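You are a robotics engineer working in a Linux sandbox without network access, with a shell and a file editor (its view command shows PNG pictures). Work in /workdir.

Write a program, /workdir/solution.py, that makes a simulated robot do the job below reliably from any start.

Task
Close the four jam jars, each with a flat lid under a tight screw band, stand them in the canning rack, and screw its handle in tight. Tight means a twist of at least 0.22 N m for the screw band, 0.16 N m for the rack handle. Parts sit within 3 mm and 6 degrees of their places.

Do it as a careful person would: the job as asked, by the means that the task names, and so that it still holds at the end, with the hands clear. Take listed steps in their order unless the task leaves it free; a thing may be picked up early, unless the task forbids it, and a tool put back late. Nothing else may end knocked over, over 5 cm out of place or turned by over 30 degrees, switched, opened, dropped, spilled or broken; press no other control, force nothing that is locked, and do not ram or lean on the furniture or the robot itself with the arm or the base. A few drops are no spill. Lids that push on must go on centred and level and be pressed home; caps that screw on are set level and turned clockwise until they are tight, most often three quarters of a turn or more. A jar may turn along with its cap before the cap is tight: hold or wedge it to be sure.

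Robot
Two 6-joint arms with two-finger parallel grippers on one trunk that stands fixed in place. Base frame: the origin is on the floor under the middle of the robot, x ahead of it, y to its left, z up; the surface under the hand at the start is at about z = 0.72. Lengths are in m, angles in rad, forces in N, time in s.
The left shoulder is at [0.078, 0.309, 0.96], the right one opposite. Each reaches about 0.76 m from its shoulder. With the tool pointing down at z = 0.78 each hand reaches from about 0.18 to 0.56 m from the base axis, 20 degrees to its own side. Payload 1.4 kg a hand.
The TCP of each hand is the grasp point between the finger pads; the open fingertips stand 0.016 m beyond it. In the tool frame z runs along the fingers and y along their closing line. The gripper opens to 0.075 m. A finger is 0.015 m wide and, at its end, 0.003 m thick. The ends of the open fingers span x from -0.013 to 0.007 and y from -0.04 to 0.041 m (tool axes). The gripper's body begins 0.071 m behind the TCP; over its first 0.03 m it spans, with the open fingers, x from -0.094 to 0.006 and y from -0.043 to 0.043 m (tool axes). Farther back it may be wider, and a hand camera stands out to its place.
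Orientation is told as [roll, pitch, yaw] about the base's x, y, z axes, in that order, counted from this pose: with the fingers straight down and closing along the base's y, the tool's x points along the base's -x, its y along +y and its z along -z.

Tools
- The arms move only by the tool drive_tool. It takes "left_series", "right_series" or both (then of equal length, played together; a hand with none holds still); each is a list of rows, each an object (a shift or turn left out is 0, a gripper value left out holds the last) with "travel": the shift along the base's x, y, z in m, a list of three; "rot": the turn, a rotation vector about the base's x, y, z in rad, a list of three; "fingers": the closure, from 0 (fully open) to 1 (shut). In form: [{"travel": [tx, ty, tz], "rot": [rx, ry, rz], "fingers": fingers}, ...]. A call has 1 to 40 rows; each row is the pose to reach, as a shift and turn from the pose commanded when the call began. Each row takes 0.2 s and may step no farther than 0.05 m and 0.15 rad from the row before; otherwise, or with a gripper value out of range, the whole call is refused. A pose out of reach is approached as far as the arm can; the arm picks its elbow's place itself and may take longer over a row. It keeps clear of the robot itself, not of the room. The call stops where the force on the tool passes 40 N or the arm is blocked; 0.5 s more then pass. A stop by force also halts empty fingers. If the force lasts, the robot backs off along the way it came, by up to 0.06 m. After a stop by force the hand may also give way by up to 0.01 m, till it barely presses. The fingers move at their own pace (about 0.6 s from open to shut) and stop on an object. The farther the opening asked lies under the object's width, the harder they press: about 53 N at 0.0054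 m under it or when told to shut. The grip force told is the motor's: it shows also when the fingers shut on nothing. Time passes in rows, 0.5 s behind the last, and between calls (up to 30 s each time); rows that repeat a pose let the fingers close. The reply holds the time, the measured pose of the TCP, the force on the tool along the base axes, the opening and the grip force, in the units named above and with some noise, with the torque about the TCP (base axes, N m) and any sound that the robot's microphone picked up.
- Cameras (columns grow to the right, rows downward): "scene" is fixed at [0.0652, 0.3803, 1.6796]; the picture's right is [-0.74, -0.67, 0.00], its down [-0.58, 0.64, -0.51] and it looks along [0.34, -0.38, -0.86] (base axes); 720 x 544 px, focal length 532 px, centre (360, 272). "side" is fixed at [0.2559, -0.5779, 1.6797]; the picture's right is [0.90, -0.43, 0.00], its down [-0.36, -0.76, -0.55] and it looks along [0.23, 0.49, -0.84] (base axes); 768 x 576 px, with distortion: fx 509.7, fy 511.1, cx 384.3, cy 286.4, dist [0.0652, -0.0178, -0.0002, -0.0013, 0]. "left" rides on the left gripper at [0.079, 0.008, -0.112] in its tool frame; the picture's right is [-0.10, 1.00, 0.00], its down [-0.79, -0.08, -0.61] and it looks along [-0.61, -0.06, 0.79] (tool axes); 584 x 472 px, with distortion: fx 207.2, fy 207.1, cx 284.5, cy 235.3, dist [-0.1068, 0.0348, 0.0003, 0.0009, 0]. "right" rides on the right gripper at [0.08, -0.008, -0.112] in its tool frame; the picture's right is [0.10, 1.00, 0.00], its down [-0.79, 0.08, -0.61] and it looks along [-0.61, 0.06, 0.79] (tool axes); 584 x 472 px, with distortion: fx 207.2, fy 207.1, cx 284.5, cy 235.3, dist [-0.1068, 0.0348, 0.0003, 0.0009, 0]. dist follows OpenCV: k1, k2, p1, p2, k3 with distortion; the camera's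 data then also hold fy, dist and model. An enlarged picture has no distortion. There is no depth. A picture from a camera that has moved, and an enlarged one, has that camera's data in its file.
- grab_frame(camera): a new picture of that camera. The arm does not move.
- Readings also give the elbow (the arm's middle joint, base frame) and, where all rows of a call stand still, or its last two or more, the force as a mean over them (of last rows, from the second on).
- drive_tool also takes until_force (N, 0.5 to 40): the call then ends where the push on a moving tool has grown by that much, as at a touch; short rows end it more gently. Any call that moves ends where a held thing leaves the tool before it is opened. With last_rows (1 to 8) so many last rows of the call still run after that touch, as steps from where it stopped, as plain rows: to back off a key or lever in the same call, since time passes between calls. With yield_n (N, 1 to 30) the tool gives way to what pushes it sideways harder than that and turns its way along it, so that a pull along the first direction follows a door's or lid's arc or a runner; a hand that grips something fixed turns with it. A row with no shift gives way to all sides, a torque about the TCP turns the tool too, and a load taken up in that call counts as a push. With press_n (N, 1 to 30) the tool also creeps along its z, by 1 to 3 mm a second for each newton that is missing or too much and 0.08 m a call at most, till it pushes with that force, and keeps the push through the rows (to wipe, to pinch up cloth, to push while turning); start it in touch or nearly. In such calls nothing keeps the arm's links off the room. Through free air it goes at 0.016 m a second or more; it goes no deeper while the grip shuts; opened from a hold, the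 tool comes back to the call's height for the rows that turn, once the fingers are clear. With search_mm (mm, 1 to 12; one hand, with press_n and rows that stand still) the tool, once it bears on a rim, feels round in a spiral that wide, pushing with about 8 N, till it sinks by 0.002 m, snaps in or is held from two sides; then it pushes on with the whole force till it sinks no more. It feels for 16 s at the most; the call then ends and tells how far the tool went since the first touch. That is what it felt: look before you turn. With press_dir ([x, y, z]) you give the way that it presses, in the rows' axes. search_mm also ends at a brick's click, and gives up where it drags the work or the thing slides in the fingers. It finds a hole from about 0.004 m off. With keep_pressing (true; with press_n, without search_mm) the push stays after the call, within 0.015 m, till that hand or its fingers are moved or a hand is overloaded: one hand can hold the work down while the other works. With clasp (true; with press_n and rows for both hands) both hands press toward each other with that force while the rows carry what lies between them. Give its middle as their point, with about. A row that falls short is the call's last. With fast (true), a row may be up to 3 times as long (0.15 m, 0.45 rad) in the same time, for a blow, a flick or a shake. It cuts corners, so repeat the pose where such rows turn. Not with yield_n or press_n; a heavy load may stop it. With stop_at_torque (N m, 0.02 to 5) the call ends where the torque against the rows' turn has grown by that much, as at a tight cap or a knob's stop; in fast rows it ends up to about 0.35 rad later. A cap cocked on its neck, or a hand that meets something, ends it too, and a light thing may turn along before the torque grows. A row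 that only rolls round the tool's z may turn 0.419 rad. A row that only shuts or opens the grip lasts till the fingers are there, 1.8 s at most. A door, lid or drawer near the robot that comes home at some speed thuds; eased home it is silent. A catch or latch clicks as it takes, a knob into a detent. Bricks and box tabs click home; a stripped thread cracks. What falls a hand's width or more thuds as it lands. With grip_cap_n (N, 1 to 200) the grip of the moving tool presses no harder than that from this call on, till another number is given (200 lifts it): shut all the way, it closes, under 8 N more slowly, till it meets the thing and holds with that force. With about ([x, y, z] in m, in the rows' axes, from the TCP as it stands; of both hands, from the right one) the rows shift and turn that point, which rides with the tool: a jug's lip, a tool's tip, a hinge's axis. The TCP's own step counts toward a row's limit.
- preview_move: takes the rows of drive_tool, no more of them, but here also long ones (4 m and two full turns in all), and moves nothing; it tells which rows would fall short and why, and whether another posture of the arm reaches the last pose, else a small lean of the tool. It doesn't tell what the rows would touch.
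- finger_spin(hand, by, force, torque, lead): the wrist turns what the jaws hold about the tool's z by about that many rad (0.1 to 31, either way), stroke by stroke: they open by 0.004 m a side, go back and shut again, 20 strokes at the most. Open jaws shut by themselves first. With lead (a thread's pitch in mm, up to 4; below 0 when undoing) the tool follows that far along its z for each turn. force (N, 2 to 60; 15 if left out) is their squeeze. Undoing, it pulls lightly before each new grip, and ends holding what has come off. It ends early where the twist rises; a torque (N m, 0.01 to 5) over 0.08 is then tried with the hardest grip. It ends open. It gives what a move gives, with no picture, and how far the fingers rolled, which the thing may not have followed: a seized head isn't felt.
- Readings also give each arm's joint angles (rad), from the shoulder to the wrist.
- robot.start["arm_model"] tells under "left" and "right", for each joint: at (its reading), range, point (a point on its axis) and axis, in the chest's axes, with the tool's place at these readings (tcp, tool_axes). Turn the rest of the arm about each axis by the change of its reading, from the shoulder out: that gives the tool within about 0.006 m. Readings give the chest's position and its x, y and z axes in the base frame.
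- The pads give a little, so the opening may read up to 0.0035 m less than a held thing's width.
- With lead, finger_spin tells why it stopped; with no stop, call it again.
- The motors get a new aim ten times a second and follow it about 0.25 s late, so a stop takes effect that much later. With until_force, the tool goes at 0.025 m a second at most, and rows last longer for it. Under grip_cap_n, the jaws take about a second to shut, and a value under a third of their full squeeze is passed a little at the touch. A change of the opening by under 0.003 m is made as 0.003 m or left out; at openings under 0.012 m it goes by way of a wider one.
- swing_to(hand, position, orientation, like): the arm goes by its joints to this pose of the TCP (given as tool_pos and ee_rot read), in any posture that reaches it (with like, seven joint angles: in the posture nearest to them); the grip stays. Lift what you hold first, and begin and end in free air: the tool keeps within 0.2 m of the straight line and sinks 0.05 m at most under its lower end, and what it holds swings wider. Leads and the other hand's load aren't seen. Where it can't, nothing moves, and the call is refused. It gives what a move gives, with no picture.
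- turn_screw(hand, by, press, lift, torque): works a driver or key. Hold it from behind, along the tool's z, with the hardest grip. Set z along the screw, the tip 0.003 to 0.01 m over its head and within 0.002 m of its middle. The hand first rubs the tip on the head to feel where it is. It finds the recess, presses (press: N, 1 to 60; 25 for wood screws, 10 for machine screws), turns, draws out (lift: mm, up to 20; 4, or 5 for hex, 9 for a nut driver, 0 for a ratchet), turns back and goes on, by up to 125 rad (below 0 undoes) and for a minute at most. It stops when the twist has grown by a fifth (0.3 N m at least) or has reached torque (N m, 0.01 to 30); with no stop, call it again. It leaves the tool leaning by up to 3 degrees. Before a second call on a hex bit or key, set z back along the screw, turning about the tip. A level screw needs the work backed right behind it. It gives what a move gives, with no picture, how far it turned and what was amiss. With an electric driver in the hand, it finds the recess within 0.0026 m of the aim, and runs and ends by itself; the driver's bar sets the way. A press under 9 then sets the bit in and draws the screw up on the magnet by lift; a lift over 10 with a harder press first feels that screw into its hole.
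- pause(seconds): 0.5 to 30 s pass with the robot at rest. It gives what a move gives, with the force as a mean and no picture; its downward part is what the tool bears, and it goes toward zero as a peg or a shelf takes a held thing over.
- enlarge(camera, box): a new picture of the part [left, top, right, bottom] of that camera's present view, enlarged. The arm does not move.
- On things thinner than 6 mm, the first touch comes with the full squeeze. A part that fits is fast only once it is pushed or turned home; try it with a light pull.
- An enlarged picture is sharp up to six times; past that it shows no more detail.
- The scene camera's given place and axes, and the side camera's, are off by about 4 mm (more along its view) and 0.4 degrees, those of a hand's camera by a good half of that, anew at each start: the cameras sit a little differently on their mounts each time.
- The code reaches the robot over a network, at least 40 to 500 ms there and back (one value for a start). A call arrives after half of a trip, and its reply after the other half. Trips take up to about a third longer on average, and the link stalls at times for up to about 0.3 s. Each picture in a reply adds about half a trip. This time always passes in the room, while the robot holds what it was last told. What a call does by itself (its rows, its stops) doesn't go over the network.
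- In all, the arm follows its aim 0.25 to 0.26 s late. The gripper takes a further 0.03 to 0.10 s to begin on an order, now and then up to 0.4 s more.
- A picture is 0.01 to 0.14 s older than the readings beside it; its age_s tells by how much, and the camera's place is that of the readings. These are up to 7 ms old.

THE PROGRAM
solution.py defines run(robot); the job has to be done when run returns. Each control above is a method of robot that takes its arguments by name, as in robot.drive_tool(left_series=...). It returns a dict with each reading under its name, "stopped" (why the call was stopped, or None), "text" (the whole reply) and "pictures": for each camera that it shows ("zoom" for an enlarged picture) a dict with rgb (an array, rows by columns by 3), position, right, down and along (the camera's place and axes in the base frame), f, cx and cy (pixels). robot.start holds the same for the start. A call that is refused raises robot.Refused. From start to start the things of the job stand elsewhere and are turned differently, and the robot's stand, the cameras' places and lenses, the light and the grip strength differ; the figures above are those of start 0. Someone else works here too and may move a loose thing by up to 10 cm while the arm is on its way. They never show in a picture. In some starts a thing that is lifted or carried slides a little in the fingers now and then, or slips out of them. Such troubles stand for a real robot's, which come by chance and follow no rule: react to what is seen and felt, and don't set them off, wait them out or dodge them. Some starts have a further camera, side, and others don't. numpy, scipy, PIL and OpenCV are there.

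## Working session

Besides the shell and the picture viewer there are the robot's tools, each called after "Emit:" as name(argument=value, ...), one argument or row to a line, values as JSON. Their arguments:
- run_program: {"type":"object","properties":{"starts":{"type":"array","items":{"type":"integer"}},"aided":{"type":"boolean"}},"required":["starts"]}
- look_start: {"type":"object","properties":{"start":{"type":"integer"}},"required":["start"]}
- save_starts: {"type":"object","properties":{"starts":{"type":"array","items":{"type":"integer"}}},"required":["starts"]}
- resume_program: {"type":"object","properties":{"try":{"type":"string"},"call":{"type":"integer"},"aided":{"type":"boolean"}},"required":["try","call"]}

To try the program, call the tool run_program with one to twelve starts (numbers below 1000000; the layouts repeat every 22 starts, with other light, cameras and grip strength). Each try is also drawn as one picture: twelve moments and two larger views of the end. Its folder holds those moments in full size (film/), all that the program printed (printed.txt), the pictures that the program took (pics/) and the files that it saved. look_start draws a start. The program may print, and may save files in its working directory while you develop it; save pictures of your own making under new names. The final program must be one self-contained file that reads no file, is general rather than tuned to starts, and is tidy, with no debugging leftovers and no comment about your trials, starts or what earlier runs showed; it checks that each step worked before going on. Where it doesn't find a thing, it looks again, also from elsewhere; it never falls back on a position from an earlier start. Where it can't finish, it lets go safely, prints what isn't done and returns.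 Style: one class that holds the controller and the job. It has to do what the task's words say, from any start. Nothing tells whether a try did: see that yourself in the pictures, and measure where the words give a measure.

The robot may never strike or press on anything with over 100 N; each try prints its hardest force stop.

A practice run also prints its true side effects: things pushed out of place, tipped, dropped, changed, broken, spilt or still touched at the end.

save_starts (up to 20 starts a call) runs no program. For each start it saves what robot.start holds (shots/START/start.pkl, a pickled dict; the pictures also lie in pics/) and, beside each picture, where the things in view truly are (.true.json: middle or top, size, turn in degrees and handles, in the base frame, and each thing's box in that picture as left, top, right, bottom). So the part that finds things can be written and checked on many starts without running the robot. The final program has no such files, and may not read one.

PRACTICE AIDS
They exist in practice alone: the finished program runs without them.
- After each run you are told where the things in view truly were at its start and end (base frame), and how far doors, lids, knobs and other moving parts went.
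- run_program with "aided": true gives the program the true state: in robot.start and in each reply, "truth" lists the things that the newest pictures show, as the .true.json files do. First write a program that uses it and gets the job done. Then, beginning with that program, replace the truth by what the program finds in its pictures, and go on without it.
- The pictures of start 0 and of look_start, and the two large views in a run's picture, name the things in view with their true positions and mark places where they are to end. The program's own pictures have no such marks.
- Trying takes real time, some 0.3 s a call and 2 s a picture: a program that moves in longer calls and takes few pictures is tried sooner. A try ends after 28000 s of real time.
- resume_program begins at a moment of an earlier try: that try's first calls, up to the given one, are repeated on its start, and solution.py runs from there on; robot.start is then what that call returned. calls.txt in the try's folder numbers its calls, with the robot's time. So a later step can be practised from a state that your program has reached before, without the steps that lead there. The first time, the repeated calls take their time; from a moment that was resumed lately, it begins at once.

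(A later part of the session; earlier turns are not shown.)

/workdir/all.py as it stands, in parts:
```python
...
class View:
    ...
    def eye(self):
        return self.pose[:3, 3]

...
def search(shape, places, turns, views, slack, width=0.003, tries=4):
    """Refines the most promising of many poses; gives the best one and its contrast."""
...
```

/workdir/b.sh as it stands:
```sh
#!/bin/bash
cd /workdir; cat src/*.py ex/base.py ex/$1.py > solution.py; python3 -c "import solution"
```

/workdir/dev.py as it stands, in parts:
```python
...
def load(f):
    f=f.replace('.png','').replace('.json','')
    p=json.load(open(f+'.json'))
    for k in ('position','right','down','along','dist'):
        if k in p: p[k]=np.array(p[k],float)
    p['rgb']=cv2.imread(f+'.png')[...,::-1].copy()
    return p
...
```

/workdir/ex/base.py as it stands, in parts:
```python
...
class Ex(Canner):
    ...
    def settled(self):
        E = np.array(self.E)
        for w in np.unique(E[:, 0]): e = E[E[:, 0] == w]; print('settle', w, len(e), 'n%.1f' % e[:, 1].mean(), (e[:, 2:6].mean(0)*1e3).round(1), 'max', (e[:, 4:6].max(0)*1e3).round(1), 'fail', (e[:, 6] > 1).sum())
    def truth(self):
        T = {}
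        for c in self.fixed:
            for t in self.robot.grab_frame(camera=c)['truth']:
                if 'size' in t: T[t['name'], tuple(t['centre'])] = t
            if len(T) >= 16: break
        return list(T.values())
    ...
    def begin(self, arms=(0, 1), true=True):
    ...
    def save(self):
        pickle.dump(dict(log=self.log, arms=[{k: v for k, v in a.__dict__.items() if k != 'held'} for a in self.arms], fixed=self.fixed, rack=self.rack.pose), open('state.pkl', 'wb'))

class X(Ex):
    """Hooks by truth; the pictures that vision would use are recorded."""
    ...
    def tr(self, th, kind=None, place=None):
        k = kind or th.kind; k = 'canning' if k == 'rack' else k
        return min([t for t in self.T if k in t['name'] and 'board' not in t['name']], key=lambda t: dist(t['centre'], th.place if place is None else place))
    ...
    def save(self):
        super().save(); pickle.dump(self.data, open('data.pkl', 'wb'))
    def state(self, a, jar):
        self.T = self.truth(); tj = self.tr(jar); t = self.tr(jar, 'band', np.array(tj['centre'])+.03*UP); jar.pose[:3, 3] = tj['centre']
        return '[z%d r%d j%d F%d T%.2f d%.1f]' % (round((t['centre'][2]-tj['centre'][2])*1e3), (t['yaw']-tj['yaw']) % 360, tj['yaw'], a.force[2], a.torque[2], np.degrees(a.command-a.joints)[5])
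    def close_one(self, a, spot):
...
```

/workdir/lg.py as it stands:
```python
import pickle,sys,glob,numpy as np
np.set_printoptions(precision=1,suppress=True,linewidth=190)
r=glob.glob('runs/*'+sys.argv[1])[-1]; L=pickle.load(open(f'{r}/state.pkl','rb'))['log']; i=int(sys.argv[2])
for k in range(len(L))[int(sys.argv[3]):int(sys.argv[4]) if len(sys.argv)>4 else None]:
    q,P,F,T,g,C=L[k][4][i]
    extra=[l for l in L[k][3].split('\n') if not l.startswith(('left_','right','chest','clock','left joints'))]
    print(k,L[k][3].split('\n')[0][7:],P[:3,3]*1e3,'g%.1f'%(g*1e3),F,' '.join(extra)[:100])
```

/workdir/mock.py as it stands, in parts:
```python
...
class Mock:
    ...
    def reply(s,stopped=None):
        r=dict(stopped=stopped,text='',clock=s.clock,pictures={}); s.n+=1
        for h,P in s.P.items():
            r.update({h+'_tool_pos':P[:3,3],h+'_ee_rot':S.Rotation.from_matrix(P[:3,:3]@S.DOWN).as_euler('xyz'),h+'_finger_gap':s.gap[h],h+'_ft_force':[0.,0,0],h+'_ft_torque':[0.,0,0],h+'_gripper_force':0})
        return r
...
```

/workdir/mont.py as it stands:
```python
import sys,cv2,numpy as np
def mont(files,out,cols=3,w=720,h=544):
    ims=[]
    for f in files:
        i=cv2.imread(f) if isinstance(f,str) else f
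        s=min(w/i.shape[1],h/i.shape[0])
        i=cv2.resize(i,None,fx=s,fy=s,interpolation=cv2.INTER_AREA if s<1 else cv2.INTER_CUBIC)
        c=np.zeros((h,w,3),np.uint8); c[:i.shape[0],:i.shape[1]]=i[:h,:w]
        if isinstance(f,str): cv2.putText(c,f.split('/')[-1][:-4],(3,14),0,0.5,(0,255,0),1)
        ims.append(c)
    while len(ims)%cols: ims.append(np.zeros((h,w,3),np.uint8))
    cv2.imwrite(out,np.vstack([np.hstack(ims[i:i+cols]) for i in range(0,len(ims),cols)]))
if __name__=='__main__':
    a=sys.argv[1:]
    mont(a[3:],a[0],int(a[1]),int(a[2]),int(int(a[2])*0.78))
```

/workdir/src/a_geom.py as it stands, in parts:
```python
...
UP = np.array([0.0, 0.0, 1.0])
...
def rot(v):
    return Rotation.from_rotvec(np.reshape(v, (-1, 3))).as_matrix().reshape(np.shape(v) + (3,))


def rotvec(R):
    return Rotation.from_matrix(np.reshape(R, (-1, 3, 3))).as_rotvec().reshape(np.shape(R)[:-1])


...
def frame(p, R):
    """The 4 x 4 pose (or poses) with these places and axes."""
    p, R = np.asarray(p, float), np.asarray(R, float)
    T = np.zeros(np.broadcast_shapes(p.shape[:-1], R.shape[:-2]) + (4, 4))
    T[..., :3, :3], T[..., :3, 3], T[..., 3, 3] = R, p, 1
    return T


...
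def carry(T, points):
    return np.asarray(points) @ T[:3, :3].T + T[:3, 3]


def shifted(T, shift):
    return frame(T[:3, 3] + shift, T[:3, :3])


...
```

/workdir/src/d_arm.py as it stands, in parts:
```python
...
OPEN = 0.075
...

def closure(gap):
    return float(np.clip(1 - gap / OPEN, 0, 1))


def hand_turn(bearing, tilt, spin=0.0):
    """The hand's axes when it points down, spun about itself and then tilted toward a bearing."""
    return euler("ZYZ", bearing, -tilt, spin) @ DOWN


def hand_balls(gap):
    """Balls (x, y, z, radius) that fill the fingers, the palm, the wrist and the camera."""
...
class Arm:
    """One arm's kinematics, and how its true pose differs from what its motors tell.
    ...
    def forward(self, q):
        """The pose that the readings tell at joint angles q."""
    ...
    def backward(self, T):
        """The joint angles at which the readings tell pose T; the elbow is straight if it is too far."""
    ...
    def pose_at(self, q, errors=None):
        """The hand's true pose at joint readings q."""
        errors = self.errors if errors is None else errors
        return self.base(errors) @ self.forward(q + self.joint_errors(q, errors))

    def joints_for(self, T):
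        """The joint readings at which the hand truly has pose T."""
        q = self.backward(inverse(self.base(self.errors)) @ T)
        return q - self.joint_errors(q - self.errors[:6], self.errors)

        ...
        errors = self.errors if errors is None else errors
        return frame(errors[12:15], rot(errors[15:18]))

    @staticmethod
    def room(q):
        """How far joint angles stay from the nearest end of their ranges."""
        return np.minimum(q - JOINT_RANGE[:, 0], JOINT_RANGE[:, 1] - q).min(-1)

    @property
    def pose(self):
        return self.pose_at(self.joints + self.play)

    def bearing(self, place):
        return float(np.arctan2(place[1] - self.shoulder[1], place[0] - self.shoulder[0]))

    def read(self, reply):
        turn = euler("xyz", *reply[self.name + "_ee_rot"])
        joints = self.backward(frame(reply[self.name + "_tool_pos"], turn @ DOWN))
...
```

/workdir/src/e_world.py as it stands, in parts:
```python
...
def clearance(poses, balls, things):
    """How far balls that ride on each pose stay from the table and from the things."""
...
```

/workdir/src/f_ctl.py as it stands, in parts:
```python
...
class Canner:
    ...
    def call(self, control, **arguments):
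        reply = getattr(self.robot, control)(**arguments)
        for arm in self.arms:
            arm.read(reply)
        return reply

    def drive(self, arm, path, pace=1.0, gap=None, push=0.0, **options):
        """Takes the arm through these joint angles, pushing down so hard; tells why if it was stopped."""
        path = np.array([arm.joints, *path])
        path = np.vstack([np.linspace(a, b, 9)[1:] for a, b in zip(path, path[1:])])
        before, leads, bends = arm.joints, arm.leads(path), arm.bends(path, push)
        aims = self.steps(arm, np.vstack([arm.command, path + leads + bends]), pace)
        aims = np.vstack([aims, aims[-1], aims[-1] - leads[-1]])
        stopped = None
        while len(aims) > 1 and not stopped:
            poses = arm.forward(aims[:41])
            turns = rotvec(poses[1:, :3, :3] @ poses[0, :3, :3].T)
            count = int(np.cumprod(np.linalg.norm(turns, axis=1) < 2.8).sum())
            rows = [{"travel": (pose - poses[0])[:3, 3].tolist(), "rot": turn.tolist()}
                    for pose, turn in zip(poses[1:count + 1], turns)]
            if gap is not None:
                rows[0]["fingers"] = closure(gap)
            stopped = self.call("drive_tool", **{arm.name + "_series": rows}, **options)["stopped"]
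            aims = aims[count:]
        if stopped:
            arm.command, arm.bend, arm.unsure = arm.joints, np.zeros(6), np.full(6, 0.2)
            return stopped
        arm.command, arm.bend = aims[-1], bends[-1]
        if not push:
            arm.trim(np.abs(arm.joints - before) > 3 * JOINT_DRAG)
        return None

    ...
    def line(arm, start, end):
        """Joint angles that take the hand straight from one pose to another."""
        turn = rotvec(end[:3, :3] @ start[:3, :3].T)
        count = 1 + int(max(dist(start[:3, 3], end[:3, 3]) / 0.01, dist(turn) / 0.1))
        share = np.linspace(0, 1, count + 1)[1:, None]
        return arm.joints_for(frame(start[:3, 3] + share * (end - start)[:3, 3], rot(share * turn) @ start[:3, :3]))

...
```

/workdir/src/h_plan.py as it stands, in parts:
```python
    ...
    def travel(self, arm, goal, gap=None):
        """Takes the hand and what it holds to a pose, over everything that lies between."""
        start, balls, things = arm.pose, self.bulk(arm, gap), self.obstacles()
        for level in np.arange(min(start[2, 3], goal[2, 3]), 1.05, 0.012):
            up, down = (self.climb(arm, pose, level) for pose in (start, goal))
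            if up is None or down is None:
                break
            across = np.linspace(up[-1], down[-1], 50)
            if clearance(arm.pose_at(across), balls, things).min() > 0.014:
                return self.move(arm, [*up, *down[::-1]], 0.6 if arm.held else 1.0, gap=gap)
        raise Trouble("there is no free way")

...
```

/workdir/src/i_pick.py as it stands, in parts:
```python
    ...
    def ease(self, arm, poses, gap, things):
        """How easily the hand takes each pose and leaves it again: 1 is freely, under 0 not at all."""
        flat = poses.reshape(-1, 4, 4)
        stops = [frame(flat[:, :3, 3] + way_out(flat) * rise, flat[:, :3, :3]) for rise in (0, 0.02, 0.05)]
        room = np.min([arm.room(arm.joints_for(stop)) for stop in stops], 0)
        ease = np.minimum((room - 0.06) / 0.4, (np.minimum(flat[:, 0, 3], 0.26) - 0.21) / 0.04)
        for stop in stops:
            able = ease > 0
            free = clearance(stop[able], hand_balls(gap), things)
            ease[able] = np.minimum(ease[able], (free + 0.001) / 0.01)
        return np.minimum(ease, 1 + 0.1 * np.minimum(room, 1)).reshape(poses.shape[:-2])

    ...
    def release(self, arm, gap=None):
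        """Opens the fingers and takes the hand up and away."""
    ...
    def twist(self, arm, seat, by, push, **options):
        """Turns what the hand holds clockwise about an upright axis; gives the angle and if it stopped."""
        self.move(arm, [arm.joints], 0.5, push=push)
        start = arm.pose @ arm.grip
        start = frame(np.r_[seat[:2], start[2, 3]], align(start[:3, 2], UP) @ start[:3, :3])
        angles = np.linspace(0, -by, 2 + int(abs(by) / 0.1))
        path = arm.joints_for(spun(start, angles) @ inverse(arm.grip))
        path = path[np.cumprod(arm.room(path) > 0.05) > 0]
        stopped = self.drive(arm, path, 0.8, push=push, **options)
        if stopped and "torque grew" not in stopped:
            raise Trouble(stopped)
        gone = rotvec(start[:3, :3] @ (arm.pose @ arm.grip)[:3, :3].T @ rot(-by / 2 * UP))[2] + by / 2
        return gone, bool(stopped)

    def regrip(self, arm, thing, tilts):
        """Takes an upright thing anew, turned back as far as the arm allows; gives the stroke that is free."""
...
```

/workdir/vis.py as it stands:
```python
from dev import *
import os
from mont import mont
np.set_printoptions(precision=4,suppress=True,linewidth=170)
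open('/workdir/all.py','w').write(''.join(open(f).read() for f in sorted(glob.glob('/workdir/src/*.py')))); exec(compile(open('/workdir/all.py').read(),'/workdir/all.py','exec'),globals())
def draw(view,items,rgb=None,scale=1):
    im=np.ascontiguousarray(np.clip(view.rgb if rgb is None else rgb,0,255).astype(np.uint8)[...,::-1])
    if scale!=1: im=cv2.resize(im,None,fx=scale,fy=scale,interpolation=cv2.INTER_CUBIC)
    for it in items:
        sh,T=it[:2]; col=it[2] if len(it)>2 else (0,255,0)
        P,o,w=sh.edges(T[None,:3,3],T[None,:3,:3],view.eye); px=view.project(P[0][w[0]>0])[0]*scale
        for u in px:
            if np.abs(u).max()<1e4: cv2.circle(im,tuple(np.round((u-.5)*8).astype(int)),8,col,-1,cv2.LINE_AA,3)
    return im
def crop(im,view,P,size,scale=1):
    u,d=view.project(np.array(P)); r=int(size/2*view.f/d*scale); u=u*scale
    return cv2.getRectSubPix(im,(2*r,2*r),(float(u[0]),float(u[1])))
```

```bash
cd /workdir; python3 lg.py 017_start7 0 16; python3 lg.py 017_start0 0 85 | cut -c1-130 | awk 'NR%2==1' | head -70
```

```text
16 74.8 [630.  118.5 776.8] g75.1 [ 0.4 -0.3  0. ] 
17 76.2 [629.3 117.8 776.2] g75.1 [-3.6  1.8  0.8] 
18 77.6 [629.1 117.9 775.7] g75.1 [-3.1  1.   0.1] 
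19 79.0 [629.5 117.5 776.2] g75.1 [ 3.1 -0.8  0.4] 
20 80.3 [629.3 117.  776.6] g75.1 [ 4.5 -0.8  0.3] 
21 81.7 [629.3 117.  776.2] g75.1 [ 2.2 -1.1 -0.4] 
22 83.1 [629.7 117.3 776.7] g75.1 [ 2.  -0.4  0.2] 
23 85.1 [629.4 116.9 776.4] g54.8 [ 0.2 -0.4  0.2] 
24 90.1 [285.9 169.1 808.6] g54.8 [ 1.  -1.1 -2.7] left hand out of reach, approached as far as the arm can: row 22 (row 22: the arm would meet the rob
25 92.2 [280.5 173.7 814.3] g54.8 [-0.2  0.4 -0.6] left hand out of reach, approached as far as the arm can: row 6 (row 6: the arm would meet the robot
26 94.5 [285.5 171.1 831.3] g54.8 [ 0.5 -0.6 -3.3] 
27 96.6 [290.6 166.4 829.7] g54.8 [ 1.2 -1.9 -3. ] 
28 98.8 [293.5 163.7 820.9] g54.8 [-1.8  1.6 -2.6] 
29 100.8 [298.4 158.8 812.9] g54.8 [-0.2  0.  -2.4] 
30 102.8 [301.4 156.1 805.5] g54.8 [-0.1  2.  -2.2] 
31 104.8 [303.9 154.  797.5] g54.8 [ 0.4 -0.6 -3. ] 
32 113.4 [294.2 161.6 802.3] g54.8 [ 0.4 -0.7 -2.8] 
33 119.0 [286.6 168.4 792.4] g54.8 [ 0.5 -1.3 -2.4] left hand out of reach, approached as far as the arm can: row 25 (row 25: the arm would meet the rob
34 121.4 [288.1 167.9 824.2] g54.8 [-1.6  0.3 -2.2] 
35 122.7 [289.  167.  826.2] g74.8 [ 0.1  0.7 -0.9] 
36 125.7 [296.3 160.1 896.7] g74.8 [ 0.1  0.  -0.2] 
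85 239.2 [278.  174.3 791.4] g55.4 [-0.2 -1.   4.2] 
87 243.8 [274.4 176.3 791.1] g55.4 [ 0.  -0.4  5. ] 
89 248.2 [272.8 177.7 790.8] g55.4 [ 0.6 -1.1  5. ] 
91 252.6 [271.1 179.8 790.8] g55.4 [ 1.8 -1.8  0.1] 
93 256.0 [270.9 179.6 809.7] g74.6 [-0.6  0.6 -0.7] 
95 263.9 [269.7 177.  792.3] g74.6 [-0.3 -0.6 -0.7] 
97 267.1 [269.9 177.3 791.6] g55.2 [ 1.6 -0.7  5.7] 
99 271.5 [264.5 179.8 791. ] g55.2 [ 1.9 -0.4  5.3] 
101 276.1 [256.2 183.2 791.7] g55.2 [-0.1  0.  -0.1] 
103 279.6 [256.5 182.7 810.9] g75.0 [-1.3  0.1  0. ] 
105 285.9 [255.9 180.9 792.7] g75.0 [ 0.7 -0.1 -0.1] 
107 289.2 [255.6 181.6 791.8] g55.7 [-0.3 -0.2  6.5] 
109 294.4 [249.9 185.3 791.8] g55.7 [ 0.2 -0.2  3.7] 
111 298.1 [247.4 187.  792.5] g55.7 [1.  0.2 1.9] 
113 301.9 [246.7 187.9 792.2] g55.7 [0.  0.3 4.4] 
115 305.5 [245.7 190.6 792.2] g55.7 [ 1.5 -0.7  6.2] 
117 309.1 [245.1 192.9 791.8] g55.7 [0.2 0.2 6.3] 
119 312.7 [244.5 195.6 791.5] g55.7 [-0.3 -0.4  6.8] 
121 316.5 [246. 197. 792.] g55.7 [ 0.6 -0.3  1.1] 
123 320.1 [246.6 197.  811.7] g74.6 [ 0.9 -1.2 -0.6] 
125 325.6 [244.3 198.6 791.2] g74.6 [ 0.8 -0.7 -1. ] 
127 329.2 [243.5 199.1 790.8] g55.0 [-0.1  0.3 14. ] 
129 334.6 [238.8 200.7 790.9] g55.0 [-0.5  0.4  6.6] 
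131 338.4 [237.2 202.1 791. ] g55.0 [ 0.7 -0.5  6.2] 
133 342.4 [236.5 204.1 790.7] g55.0 [ 1.  -0.2  7.8] 
135 346.2 [237.1 206.5 790.6] g55.0 [ 0.4 -0.2 10.7] 
137 350.0 [237.6 209.  790.4] g55.0 [ 0.2 -1.6 11.8] 
139 353.8 [239.1 211.4 790.4] g55.0 [ 1.3 -1.7 15.2] 
141 358.0 [240.5 213.2 791.3] g55.0 [1.9 0.  2.2] 
143 361.6 [240.7 213.  811.4] g75.0 [-1.2  0.4 -0.6] 
145 366.9 [239.5 214.6 792.5] g75.0 [ 1.4 -1.6 -1. ] 
147 370.0 [237.9 215.1 791.4] g55.7 [ 0.   0.  13.9] left hand out of reach, approached as far as the arm can: row 4 (row 4: the a
149 375.9 [242.3 214.1 791.9] g55.7 [-2.4  0.8  5.7] 
151 379.7 [239.8 214.1 791.4] g55.7 [-3.1  0.3  8.3] 
153 383.5 [237.1 214.8 791.4] g55.7 [-3.4  1.5 10.1] 
155 387.3 [234.1 214.2 791.3] g55.7 [-2.   0.2  9.5] 
157 391.1 [231.7 214.5 791.2] g55.7 [-0.1  0.7 14.5] 
159 394.3 [230.4 215.6 791.1] g55.7 [ 1.8 -0.9 11.9] left hand out of reach, approached as far as the arm can: row 1 (row 1: the a
161 397.9 [240.8 208.3 796.6] g55.7 [-1.7  0.5 -1.8] 
163 401.9 [256.3 197.9 823.2] g74.6 [-0.4  0.1  0.7] 
165 408.0 [252.4 197.1 807.1] g74.8 [-0.7  4.3 15.8] 
167 412.0 [243.8 193.1 804. ] g74.8 [-0.1  1.1  4.6] 
169 415.5 [245.6 194.7 802.2] g74.8 [-0.8  0.3  4.6] 
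171 418.7 [244.3 196.3 800.5] g74.8 [-0.2  0.3  4.1] 
```

View /workdir/runs/017_start0/film.png

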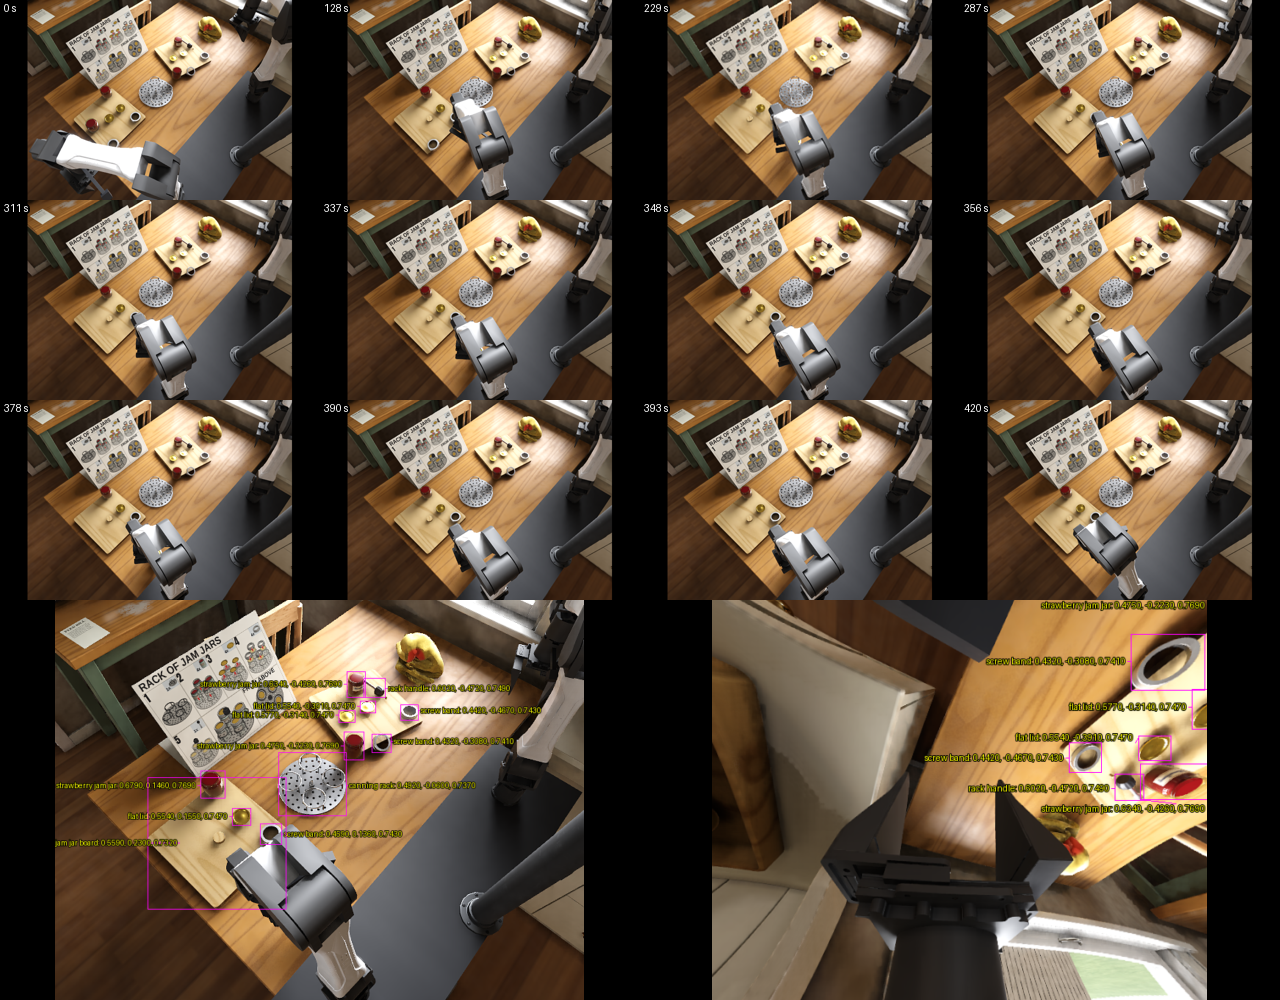

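```bash
cd /workdir; python3 - <<'E'
import pickle,numpy as np
np.set_printoptions(precision=1,suppress=True,linewidth=200)
for r,rng in(('017_start0',list(range(76,84))+list(range(125,132))),('015_start7',range(86,100))):
    L=pickle.load(open(f'runs/{r}/state.pkl','rb'))['log']
    for k in rng:
        q,P,F,T,g,_=L[k][4][0]; C=L[k+1][4][0][5]
        print(k,P[:3,3]*1e3,'tilt%.1f'%np.degrees(np.arccos(-P[2,2])),np.degrees(q),'c-q',np.degrees(C-q),F,(T*10))
    print()
L=pickle.load(open(f'runs/017_start7/state.pkl','rb'))['log']
for k in(24,25,33): print([l for l in L[k][3].split('\n') if 'reach' in l],np.degrees(L[k][4][0][0]),L[k][4][0][1][:3,2])
L=pickle.load(open(f'runs/017_start0/state.pkl','rb'))['log']
for k,e in enumerate(L):
    if 'reach' in e[3]: print(k,[l for l in e[3].split('\n') if 'reach' in l][0][55:200],np.degrees(e[4][0][0]))
E
```

```text
76 [283.9 175.4 789.2] tilt0.4 [ 41.5  13.2 137.7  27.1  89.8 -87.7] c-q [ 0.1  0.   0.2 -0.4 -0.2  0.1] [-0.3  0.3 -0.2] [ 0.3 -0.7 -0.2]
77 [284.  175.4 789.3] tilt0.4 [ 41.4  13.2 137.7  27.1  89.8 -87.7] c-q [ 0.2  0.   0.2 -0.4 -0.2  0.1] [ 0.   0.2 -0.7] [-0.4 -0.3  0.2]
78 [284.2 175.1 808.8] tilt0.6 [ 41.3   9.8 135.9  32.5  89.9 -87.8] c-q [ 0.  -0.2  0.1 -0.  -0.2  0. ] [-0.1  0.  -0.1] [-0.1  0.1 -0.1]
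79 [262.9 177.  819.1] tilt0.5 [ 24.6   8.9 134.3  35.1  90.5  52.9] c-q [  16.7    0.7    1.7   -2.7   -0.8 -140.7] [-0.3  0.1  0.4] [0.  0.2 0.2]
80 [279.1 171.9 814.4] tilt0.3 [ 22.7   9.9 134.6  33.7  90.6  72.7] c-q [-0.2  0.   0.1 -0.3 -0.3 -0. ] [ 0.9 -0.2 -1.6] [ 0.2 -0.2 -0.3]
81 [279.1 172.4 792.5] tilt0.3 [ 22.6  13.6 136.7  27.8  90.4  72.8] c-q [-0.   0.   0.1 -0.3 -0.2  0. ] [ 0.1 -0.3  0.3] [0.2 0.3 0.1]
82 [279.3 172.3 792. ] tilt0.3 [ 22.8  13.7 136.6  27.7  90.4  72.9] c-q [-0.2 -0.1  0.1 -0.2 -0.2 -0.1] [0.5 1.1 0.6] [-0.6  0.   0. ]
83 [279.1 172.4 792. ] tilt0.3 [ 22.7  13.7 136.6  27.8  90.6  72.8] c-q [ 0.1  0.9  0.7 -0.5  1.3  0.1] [0.2 0.3 4.5] [-0.3 -0.7  0.2]
125 [244.3 198.6 791.2] tilt0.4 [ 19.4   2.8 150.2  25.3  90.5  92.1] c-q [-0.3 -0.1 -0.1 -0.1 -0.2 -0.2] [ 0.8 -0.7 -1. ] [ 0.  -0.2 -0.1]
126 [244.7 198.2 791.6] tilt0.2 [ 19.2   2.7 150.2  25.3  90.4  92. ] c-q [-0.   0.  -0.1 -0.1 -0.1 -0.1] [-0.3 -0.9  0.6] [-0.2 -0.3 -0.1]
127 [243.5 199.1 790.8] tilt0.5 [ 19.5   2.7 150.4  25.3  90.6  92.3] c-q [-0.2  2.2  1.8  0.3  3.9 -0.2] [-0.1  0.3 14. ] [0.8 1.2 0. ]
128 [239.  201.1 790.6] tilt0.7 [ 21.6   8.4 144.2  26.1  90.   50. ] c-q [ 0.4  2.2  1.3 -3.1  3.7 -1. ] [-1.2 -0.3 13.9] [ 0.4 -1.   0.8]
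129 [238.8 200.7 790.9] tilt0.6 [ 21.7   8.3 144.2  26.1  90.   50.1] c-q [-0.1  1.1  0.7 -1.3  1.5 -0.1] [-0.5  0.4  6.6] [-0.5  0.1  0. ]
130 [236.8 201.8 791.1] tilt0.4 [ 21.    6.3 146.2  25.4  90.7  56.4] c-q [ 0.1  1.3  0.5 -1.   1.3  0.7] [1.1 0.9 5.7] [-0.6  1.  -0.1]
131 [237.2 202.1 791. ] tilt0.5 [ 21.    6.3 146.2  25.3  90.8  56.4] c-q [ 0.1  1.2  1.1 -1.2  2.   0. ] [ 0.7 -0.5  6.2] [-0.9  1.7 -0.1]

86 [284.3 161.4 790.3] tilt0.2 [ 25.9  20.8 127.4  31.6  90.   41.6] c-q [ 0.3  3.3  1.6 -2.6  2.5 -1.2] [-1.8  0.5 15.5] [2.2 0.3 0.1]
87 [284.3 161.1 790.5] tilt0.2 [ 25.9  20.6 127.4  31.5  89.9  41.4] c-q [ 0.3  2.1  0.7 -1.1  1.3 -0.2] [ 1.  -0.6  9.3] [2.  0.4 0.1]
88 [282.2 162.7 790.9] tilt0.3 [ 24.5  18.7 130.   30.9  90.6  53.7] c-q [-0.1  0.9  0.9 -1.7  1.8  1. ] [ 1.1 -0.2  6.4] [-1.4  1.  -0.5]
89 [282.1 162.8 790.6] tilt0.3 [ 24.5  18.8 130.1  30.7  90.6  53.7] c-q [-0.   1.9  1.5 -2.4  2.9  0.4] [ 0.2  0.9 12.2] [-2.2  0.3 -0.5]
90 [281.6 163.2 790.7] tilt0.4 [ 23.5  16.8 132.9  29.6  90.6  66.6] c-q [-0.1  1.8  1.7 -1.5  2.7  0.5] [ 0.6 -0.1 11.3] [ 0.8  1.7 -0.8]
91 [281.5 163.7 790.2] tilt0.4 [ 23.4  16.8 133.   29.5  90.6  66.7] c-q [-0.   2.8  2.2 -1.7  4.   0.3] [ 0.6 -1.5 17.5] [ 1.4  2.1 -0.1]
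92 [281.3 163.5 790.3] tilt0.5 [ 23.   14.9 135.6  28.8  90.7  80. ] c-q [-0.4  2.9  2.3 -0.8  4.   0.4] [ 1.4 -0.8 17.6] [ 1.3  3.2 -0.5]
93 [280.2 164.  789.7] tilt0.5 [ 23.   15.1 135.7  28.8  90.7  80.1] c-q [-0.2  3.8  2.9 -0.8  5.4  0.3] [ 1.4 -1.5 22.1] [1.4 3.6 0. ]
94 [278.5 164.8 789. ] tilt0.5 [ 23.   13.1 138.5  28.1  90.6  93.7] c-q [0.1 3.9 3.  0.4 5.3 0.6] [ 3.7 -1.7 21.7] [ 2.5  3.4 -0.6]
95 [281.1 163.7 790.7] tilt0.5 [ 23.1  12.9 138.3  28.1  90.6  94.3] c-q [-0.   2.4  2.   0.1  3.1 -0.2] [-0.2  0.5 15.2] [1.3 2.7 0.3]
96 [281.9 164.3 790. ] tilt0.5 [ 26.8  21.2 126.8  31.7  89.6  30.3] c-q [ 0.5  3.2  1.5 -2.9  2.  -1.1] [-1.2  0.3 15.7] [3.1 0.7 0.5]
97 [281.1 163.8 790.8] tilt0.7 [ 26.9  21.  126.7  31.9  89.5  30.3] c-q [ 0.2  0.7 -0.1  0.2 -0.1 -0.4] [-1.   1.   1.2] [ 0.6 -0.2 -0.2]
98 [281.4 163.7 790.8] tilt0.6 [ 26.9  20.9 126.8  31.8  89.5  30.2] c-q [ 0.2  0.7 -0.2  0.4 -0.1 -0.3] [-0.3  0.5  0.6] [0.1 0.3 0. ]
99 [280.5 164.6 809.8] tilt0.6 [ 26.5  17.6 125.8  36.   89.5  30.1] c-q [ 0.1 -0.6 -0.6  0.9  0.4 -0.1] [-0.9  0.  -1.3] [-0.8 -0.4  0.5]

["left hand out of reach, approached as far as the arm can: row 22 (row 22: the arm would meet the robot's body; short by 0.018 m and 0.017 rad)"] [ 43.7  11.1 135.6  32.3 124.   84.6] [ 0.4  0.4 -0.8]
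["left hand out of reach, approached as far as the arm can: row 6 (row 6: the arm would meet the robot's body; short by 0.005 m and 0.0 rad)"] [ 43.7   9.7 135.7  34.9 124.1  84.8] [ 0.4  0.4 -0.8]
["left hand out of reach, approached as far as the arm can: row 25 (row 25: the arm would meet the robot's body; short by 0.003 m and 0.035 rad)"] [ 43.9  17.2 132.7  33.4 124.3  85.8] [ 0.3  0.4 -0.8]
147 n: row 4 (row 4: the arm would meet the robot's body; short by 0.007 m and 0.017 rad) [ 15.4  -0.6 153.6  25.7  90.8  95.6]
159 n: row 1 (row 1: the arm would meet the robot's body; short by 0.004 m and 0.035 rad) [ 15.5  -0.7 153.9  25.1  90.6  85. ]
160 n: row 2 (row 2: the arm would meet the robot's body; short by 0.003 m and 0.07 rad) [ 15.5  -0.7 153.9  25.1  90.6  85. ]
```

```bash
cd /workdir
cat > ex/e14.py <<'E'

def run(robot):
    c = X(robot); c.log = []; rg = np.random.default_rng(0); out = []
    for a in c.arms:
        P0 = a.forward(a.joints); n = 0
        while n < 220:
            y, z = a.side*rg.uniform(-.05, .55), rg.choice([.74, .76, .78, .81, .85, .9])
            R = hand_turn(rg.uniform(-1.6, 1.6), rg.uniform(-.5, 1.2), 0); R = R @ rot(rg.uniform(-2, 2)*UP)
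            xs = np.arange(.44, .1, -.01); Ps = frame(np.c_[xs, 0*xs+y, 0*xs+z], R); q = a.backward(Ps); ok = np.cumprod(a.room(q) > .05) > 0
            if ok.sum() < 18: continue
            n += 1; Ps = Ps[ok]; mid = a.forward(np.linspace(a.joints, q[0], 6)[1:-1]); rows = [{'travel': (P-P0)[:3, 3].tolist(), 'rot': rotvec(P[:3, :3] @ P0[:3, :3].T).tolist()} for P in [*mid, *Ps]]
            try: r = robot.preview_move(**{a.name+'_series': rows}); out.append((a.name, Ps, r['text']))
            except robot.Refused as e: out.append((a.name, Ps, 'REF '+str(e)))
    pickle.dump(out, open('body.pkl', 'wb')); print(list(r.keys())); print(out[0][2][:500]); print(out[1][2][:500])
E
./b.sh e14
```

```text
(no output)
```

Emit:
run_program(
  starts=[0],
  aided=true,
)

```text
start 0: the program ran to its end; ended at 32 s after 440 calls; force stops 0; side effects: none; picture: runs/018_start0/film.png
truly, at the start (base frame, m): canning rack middle [0.492, -0.06, 0.737], turned -177.0 degrees; strawberry jam jar middle [0.679, 0.146, 0.769], turned -15.0 degrees; flat lid middle [0.555, 0.155, 0.747], turned -89.0 degrees; strawberry jam jar middle [0.576, 0.321, 0.769], turned -4.0 degrees; flat lid middle [0.554, 0.235, 0.747], turned -89.0 degrees; strawberry jam jar middle [0.634, -0.426, 0.769], turned -111.0 degrees; flat lid middle [0.577, -0.314, 0.747], turned -106.0 degrees; strawberry jam jar middle [0.475, -0.223, 0.769], turned -42.0 degrees; flat lid middle [0.554, -0.391, 0.747], turned -106.0 degrees; screw band middle [0.459, 0.136, 0.743], turned -18.0 degrees; screw band middle [0.432, 0.314, 0.743], turned 22.0 degrees; screw band middle [0.442, -0.467, 0.743], turned -46.0 degrees; screw band middle [0.432, -0.308, 0.741], turned -45.0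 degrees; rack handle middle [0.602, -0.472, 0.749], turned 75.0 degrees; jam jar board middle [0.56, -0.388, 0.733], turned -106.0 degrees; jam jar board middle [0.559, 0.23, 0.732], turned -89.0 degrees
truly, at the end (base frame, m): canning rack middle [0.492, -0.06, 0.737], turned -177.0 degrees; strawberry jam jar middle [0.679, 0.146, 0.769], turned -15.0 degrees; flat lid middle [0.555, 0.155, 0.747], turned -89.0 degrees; strawberry jam jar middle [0.576, 0.321, 0.769], turned -4.0 degrees; flat lid middle [0.554, 0.235, 0.747], turned -89.0 degrees; strawberry jam jar middle [0.634, -0.426, 0.769], turned -111.0 degrees; flat lid middle [0.577, -0.314, 0.747], turned -106.0 degrees; strawberry jam jar middle [0.475, -0.223, 0.769], turned -42.0 degrees; flat lid middle [0.554, -0.391, 0.747], turned -106.0 degrees; screw band middle [0.459, 0.136, 0.743], turned -18.0 degrees; screw band middle [0.432, 0.314, 0.743], turned 22.0 degrees; screw band middle [0.442, -0.467, 0.743], turned -46.0 degrees; screw band middle [0.432, -0.308, 0.741], turned -45.0 degrees; rack handle middle [0.602, -0.472, 0.749], turned 75.0 degrees; jam jar board middle [0.56, -0.388, 0.733], turned -106.0 degrees; jam jar board middle [0.559, 0.23, 0.732], turned -89.0 degrees
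['stopped', 'text', 'right hand would fall short', 'truth', 'pictures']
left hand would fall short: row 30, 31, 32 (row 30: the arm would meet the robot's body; short by 0.008 m and 0.0 rad; no clear posture reaches the last pose from here; it does with the tool turned by [-0.192, -0.017, -0.175] rad about the base axes)
left hand would fall short: row 23, 24, 25, 26, 27, 28, 29, 30, 31, 32, 33, 34, 35 (row 23: the arm would meet the robot's body; short by 0.008 m and 0.0 rad; no clear posture reaches the last pose from here)
```

```bash
cd /workdir; cat > t14.py <<'E'
from vis import *
import re,collections
out=pickle.load(open('runs/018_start0/body.pkl','rb')); D=[]; why=collections.Counter()
for h,Ps,t in out:
    m=re.search(r'row (\d+): ([^;]*);(?: short by ([\d.]+) m)?',t)
    if not m: why['none' if not t.startswith('REF') else t[:60]]+=1; D.append((h,Ps[-1],0)); continue
    why[m[2]]+=1; k=int(m[1])-5
    if 'body' in m[2] and k>0: D.append((h,shifted(Ps[k],[float(m[3]),0,0]),1))
print(why); B=hand_balls(.075); pickle.dump(D,open('body.pkl','wb'))
ims=[]
for h in('left','right'):
  for ax in (2,1):
    im=np.full((480,400,3),255,np.uint8); f=lambda p:(int(p[0]*1000),int(480-(p[2]-.66)*1000) if ax==2 else int(480-(abs(p[1]+(.1 if h=='left' else -.1)))*700))
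    for hh,P,hit in D:
        if hh==h:
            for p,r in zip(carry(P,B[:,:3]),B[:,3]): cv2.circle(im,f(p),int(r*1000*(1 if ax==2 else .7)),(200,200,200),-1)
    for hh,P,hit in D:
        if hh==h and hit:
            p=carry(P,B[:,:3]); i=np.argmin(p[:,0]-B[:,3]); cv2.circle(im,f(p[i]-[B[i,3],0,0]),2,(0,0,255) if i<42 else (0,160,0) if i<54 else (255,0,0) if i<57 else (0,0,0),-1)
    for x in (100,200,300): cv2.line(im,(x,0),(x,480),(0,0,0))
    ims.append(im)
cv2.imwrite('v/m.png',np.hstack(ims))
E
python3 t14.py
```

```text
Counter({"the arm would meet the robot's body": 365, 'none': 75})
```

View /workdir/v/m.png

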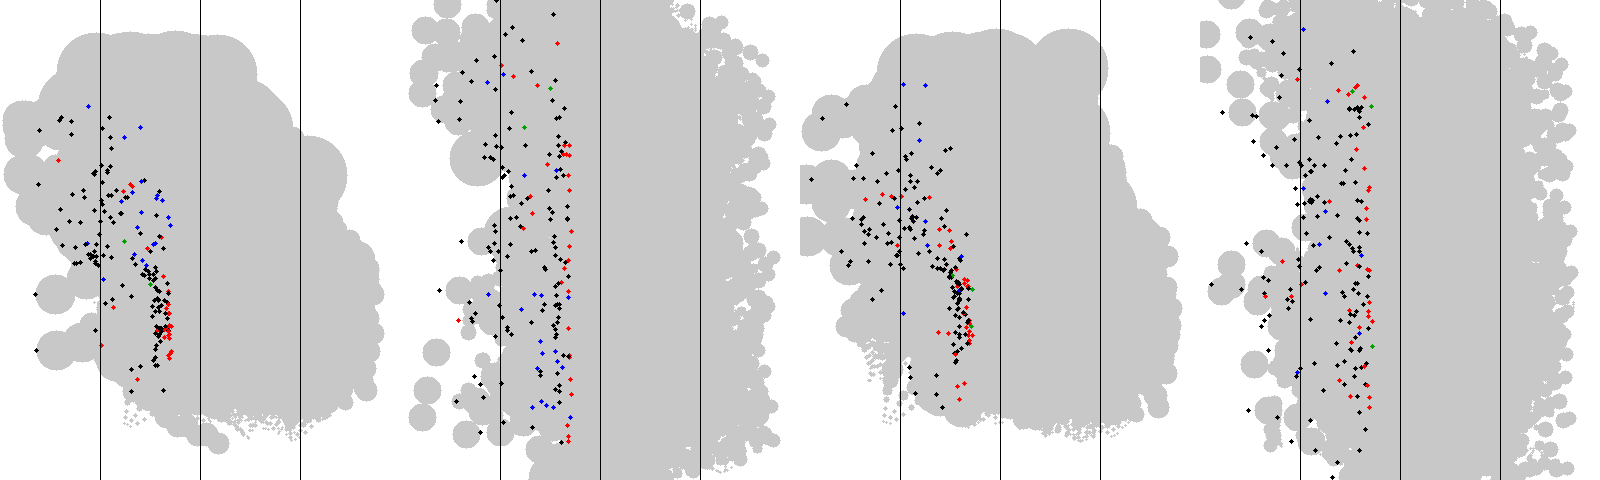

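```bash
cd /workdir; python3 - <<'E'
def sub(p,a,b):
    s=open(p).read(); assert a in s,(p,a); open(p,'w').write(s.replace(a,b))
sub('src/d_arm.py','''    @property
    def pose(self):''','''    def elbow_room(self, q):
        """How far the hand stays from the robot's own body at these joint angles."""
        poses, balls = self.forward(q), hand_balls(OPEN)
        x, z = (poses[..., k, 3:] + poses[..., k, :3] @ balls[:, :3].T for k in (0, 2))
        return (x - balls[:, 3] - np.interp(z, [0.88, 0.92], [0.178, 0.16])).min(-1)

    @property
    def pose(self):'''.replace('elbow_room','body_room'))
sub('src/i_pick.py','''        room = np.min([arm.room(arm.joints_for(stop)) for stop in stops], 0)
        ease = np.minimum((room - 0.06) / 0.4, (np.minimum(flat[:, 0, 3], 0.26) - 0.21) / 0.04)
''','''        joints = arm.joints_for(np.array(stops))
        room = arm.room(joints).min(0)
        ease = np.minimum((room - 0.06) / 0.4, arm.body_room(joints).min(0) / 0.015)
''')
sub('src/i_pick.py','path = path[np.cumprod(arm.room(path) > 0.05) > 0]','path = path[np.cumprod((arm.room(path) > 0.05) & (arm.body_room(path) > -0.005)) > 0]')
sub('src/f_ctl.py','''            stopped = self.call("drive_tool", **{arm.name + "_series": rows}, **options)["stopped"]
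''','''            reply = self.call("drive_tool", **{arm.name + "_series": rows}, **options)
            stopped = reply["stopped"] or ("out of reach" in reply["text"] and "the hand fell short of its pose")
''')
sub('src/h_plan.py','''            if clearance(arm.pose_at(across), balls, things).min() > 0.014:''','''            if clearance(arm.pose_at(across), balls, things).min() > 0.014 and arm.body_room(across).min() > -0.005:''')
E
cat > ex/e15.py <<'E'

def run(robot):
    c = X(robot); c.begin(arms=(0,)); a = c.arms[0]; small = np.radians(np.arange(-20, 31, 5)); spot = np.array([.31, .19, .753])
    try:
        jar = c.close_one(a, frame(spot, np.eye(3))); c.regrip(a, jar, small)
        def yaws():
            c.T = c.truth(); tj = c.tr(jar); t = c.tr(jar, 'band', np.array(tj['centre'])+.03*UP); jar.pose[:3, 3] = tj['centre']; return np.array([t['yaw']-tj['yaw'], tj['yaw']])
        def tw(by, F, **o):
            y = yaws(); c.twist(a, spot, by, F, **o); Fz = a.force[2]; r = ((yaws()-y+180) % 360-180).astype(int); print('%.0f:%d,%d' % (Fz, *r), end=' '); return r
        for k in range(8):
            if abs(tw(.5, 8)[1]) > 15: break
            if k % 4 == 3: c.regrip(a, jar, small)
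        for seq in ((12,), (20, 26, 32, 36), (36,)):
            print(); c.regrip(a, jar, small); print('do', end=' ')
            for F in seq: tw(.8 if len(seq) == 1 else .4, F)
            print('| undo', end=' ')
            for F in (12, 16, 20, 24, 28, 32, 36):
                if tw(-.15, F)[0] > 2: break
            print(jar.place, end='')
        c.release(a); print(); c.settled()
    except Trouble as e: print('TROUBLE', e)
    finally: c.save()
E
./b.sh e15 && python3 mock.py 7 0 2>&1 | tail -18
```

```text
== mock 7
Traceback (most recent call last):
  File "/workdir/mock.py", line 49, in <module>
    for n in sys.argv[1:]: print('== mock',n); m=Mock(int(n)); S.run(m); print('calls',m.n,'clock',round(m.clock))
                                                               ~~~~~^^^
  File "/workdir/solution.py", line 1176, in run
    c = X(robot); c.begin(arms=(0,)); a = c.arms[0]; small = np.radians(np.arange(-20, 31, 5)); spot = np.array([.31, .19, .753])
                  ~~~~~~~^^^^^^^^^^^
  File "/workdir/solution.py", line 1114, in begin
    for a in self.arms: self.park(a)
                        ~~~~~~~~~^^^
  File "/workdir/solution.py", line 844, in park
    self.travel(arm, rest)
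    ~~~~~~~~~~~^^^^^^^^^^^
  File "/workdir/solution.py", line 941, in travel
    raise Trouble("there is no free way")
solution.Trouble: there is no free way
```

```bash
cd /workdir; python3 - <<'E'
def sub(p,a,b):
    s=open(p).read(); assert a in s,(p,a); open(p,'w').write(s.replace(a,b))
sub('src/d_arm.py','''        x, z = (poses[..., k, 3:] + poses[..., k, :3] @ balls[:, :3].T for k in (0, 2))
        return (x - balls[:, 3] - np.interp(z, [0.88, 0.92], [0.178, 0.16])).min(-1)
''','''        x, y, z = (poses[..., k, 3:] + poses[..., k, :3] @ balls[:, :3].T for k in range(3))
        outside = np.min([np.max([x - front, np.abs(y) - side, z - top], 0) for front, side, top in ROBOT_BODY], 0)
        return (outside - balls[:, 3]).min(-1)
''')
sub('src/d_arm.py','''

def closure''','''# the robot's own beam, trunk and arm posts: how far they reach to the front, the sides and the top
ROBOT_BODY = ((0.178, 0.5, 0.86), (0.165, 0.13, 2.0), (0.125, 0.37, 1.1))


def closure''')
E
cat >> t14.py <<'E'
A={'left':Arm('left',1),'right':Arm('right',-1)}
v=np.array([(A[h].body_room(A[h].backward(P)),hit) for h,P,hit in D]); print(np.percentile(v[v[:,1]>0,0],[1,10,50,90,97,99,100]))
for (h,P,hit),x in zip(D,v):
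    if hit and x[0]>.004: print(h,x[0].round(3),P[:3,3],P[:3,2].round(1),np.degrees(A[h].backward(P)).round())
E
python3 t14.py; ./b.sh e15 && python3 mock.py 7 0 2>&1 | tail -18
```

```text
Counter({"the arm would meet the robot's body": 365, 'none': 75})
[-0.0885 -0.0543 -0.0186 -0.008  -0.0031  0.0054  0.0109]
left 0.007 [0.18   0.2982 0.9   ] [-0.1 -0.1 -1. ] [ 10. -21. 140.  67.  84. -60.]
left 0.006 [0.194  0.3809 0.9   ] [-0.2  0.  -1. ] [ -14.  -20.  140.   69.   92. -112.]
left 0.011 [0.182  0.3378 0.9   ] [-0.  0. -1.] [  2. -26. 143.  63.  92. -51.]
left 0.006 [0.155  0.3713 0.9   ] [-0.  -0.1 -1. ] [-24. -23. 141.  65.  87. -49.]
right 0.004 [ 0.185  -0.2714  0.9   ] [-0.1  0.4 -0.9] [-29. -15. 144.  66.  72.  55.]
right 0.005 [ 0.169  -0.3306  0.9   ] [ 0.1  0.5 -0.9] [-36. -21. 142.  70.  63. -67.]
== mock 7
lid 0.3 [ 0.  1. 33.] band 0.5 [z36 r259 j19 F0 T0.00 d-0.0] [z32 r259 j19 F0 T0.00 d-0.0] [z32 r259 j19 F0 T0.00 d-0.0] 
0:0,0 0:0,0 0:0,0 0:0,0 0:0,0 0:0,0 0:0,0 0:0,0 
do 0:0,0 | undo 0:0,0 0:0,0 0:0,0 0:0,0 0:0,0 0:0,0 0:0,0 [0.312 0.189 0.756]
do 0:0,0 0:0,0 0:0,0 0:0,0 | undo 0:0,0 0:0,0 0:0,0 0:0,0 0:0,0 0:0,0 0:0,0 [0.31  0.19  0.751]
do 0:0,0 | undo 0:0,0 0:0,0 0:0,0 0:0,0 0:0,0 0:0,0 0:0,0 [0.312 0.189 0.745]
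settle 0.0007 3 n0.0 [0.4 0.2 0.4 0.2] max [0.5 0.3] fail 0
settle 0.002 11 n0.0 [0.7 0.3 0.7 0.3] max [1.6 0.5] fail 0
calls 253 clock 352
== mock 0
lid 0.3 [ 0.  1. 33.] band 0.5 [z37 r26 j-4 F0 T0.00 d-0.0] [z33 r26 j-4 F0 T0.00 d-0.0] [z33 r26 j-4 F0 T0.00 d-0.0] 
0:0,0 0:0,0 0:0,0 0:0,0 0:0,0 0:0,0 0:0,0 0:0,0 
do 0:0,0 | undo 0:0,0 0:0,0 0:0,0 0:0,0 0:0,0 0:0,0 0:0,0 [0.312 0.189 0.757]
do 0:0,0 0:0,0 0:0,0 0:0,0 | undo 0:0,0 0:0,0 0:0,0 0:0,0 0:0,0 0:0,0 0:0,0 [0.31  0.19  0.752]
do 0:0,0 | undo 0:0,0 0:0,0 0:0,0 0:0,0 0:0,0 0:0,0 0:0,0 [0.312 0.189 0.746]
settle 0.0007 6 n0.0 [0.4 0.2 0.4 0.2] max [0.5 0.3] fail 0
settle 0.002 22 n0.0 [0.7 0.3 0.7 0.3] max [1.6 0.5] fail 0
calls 250 clock 338
```

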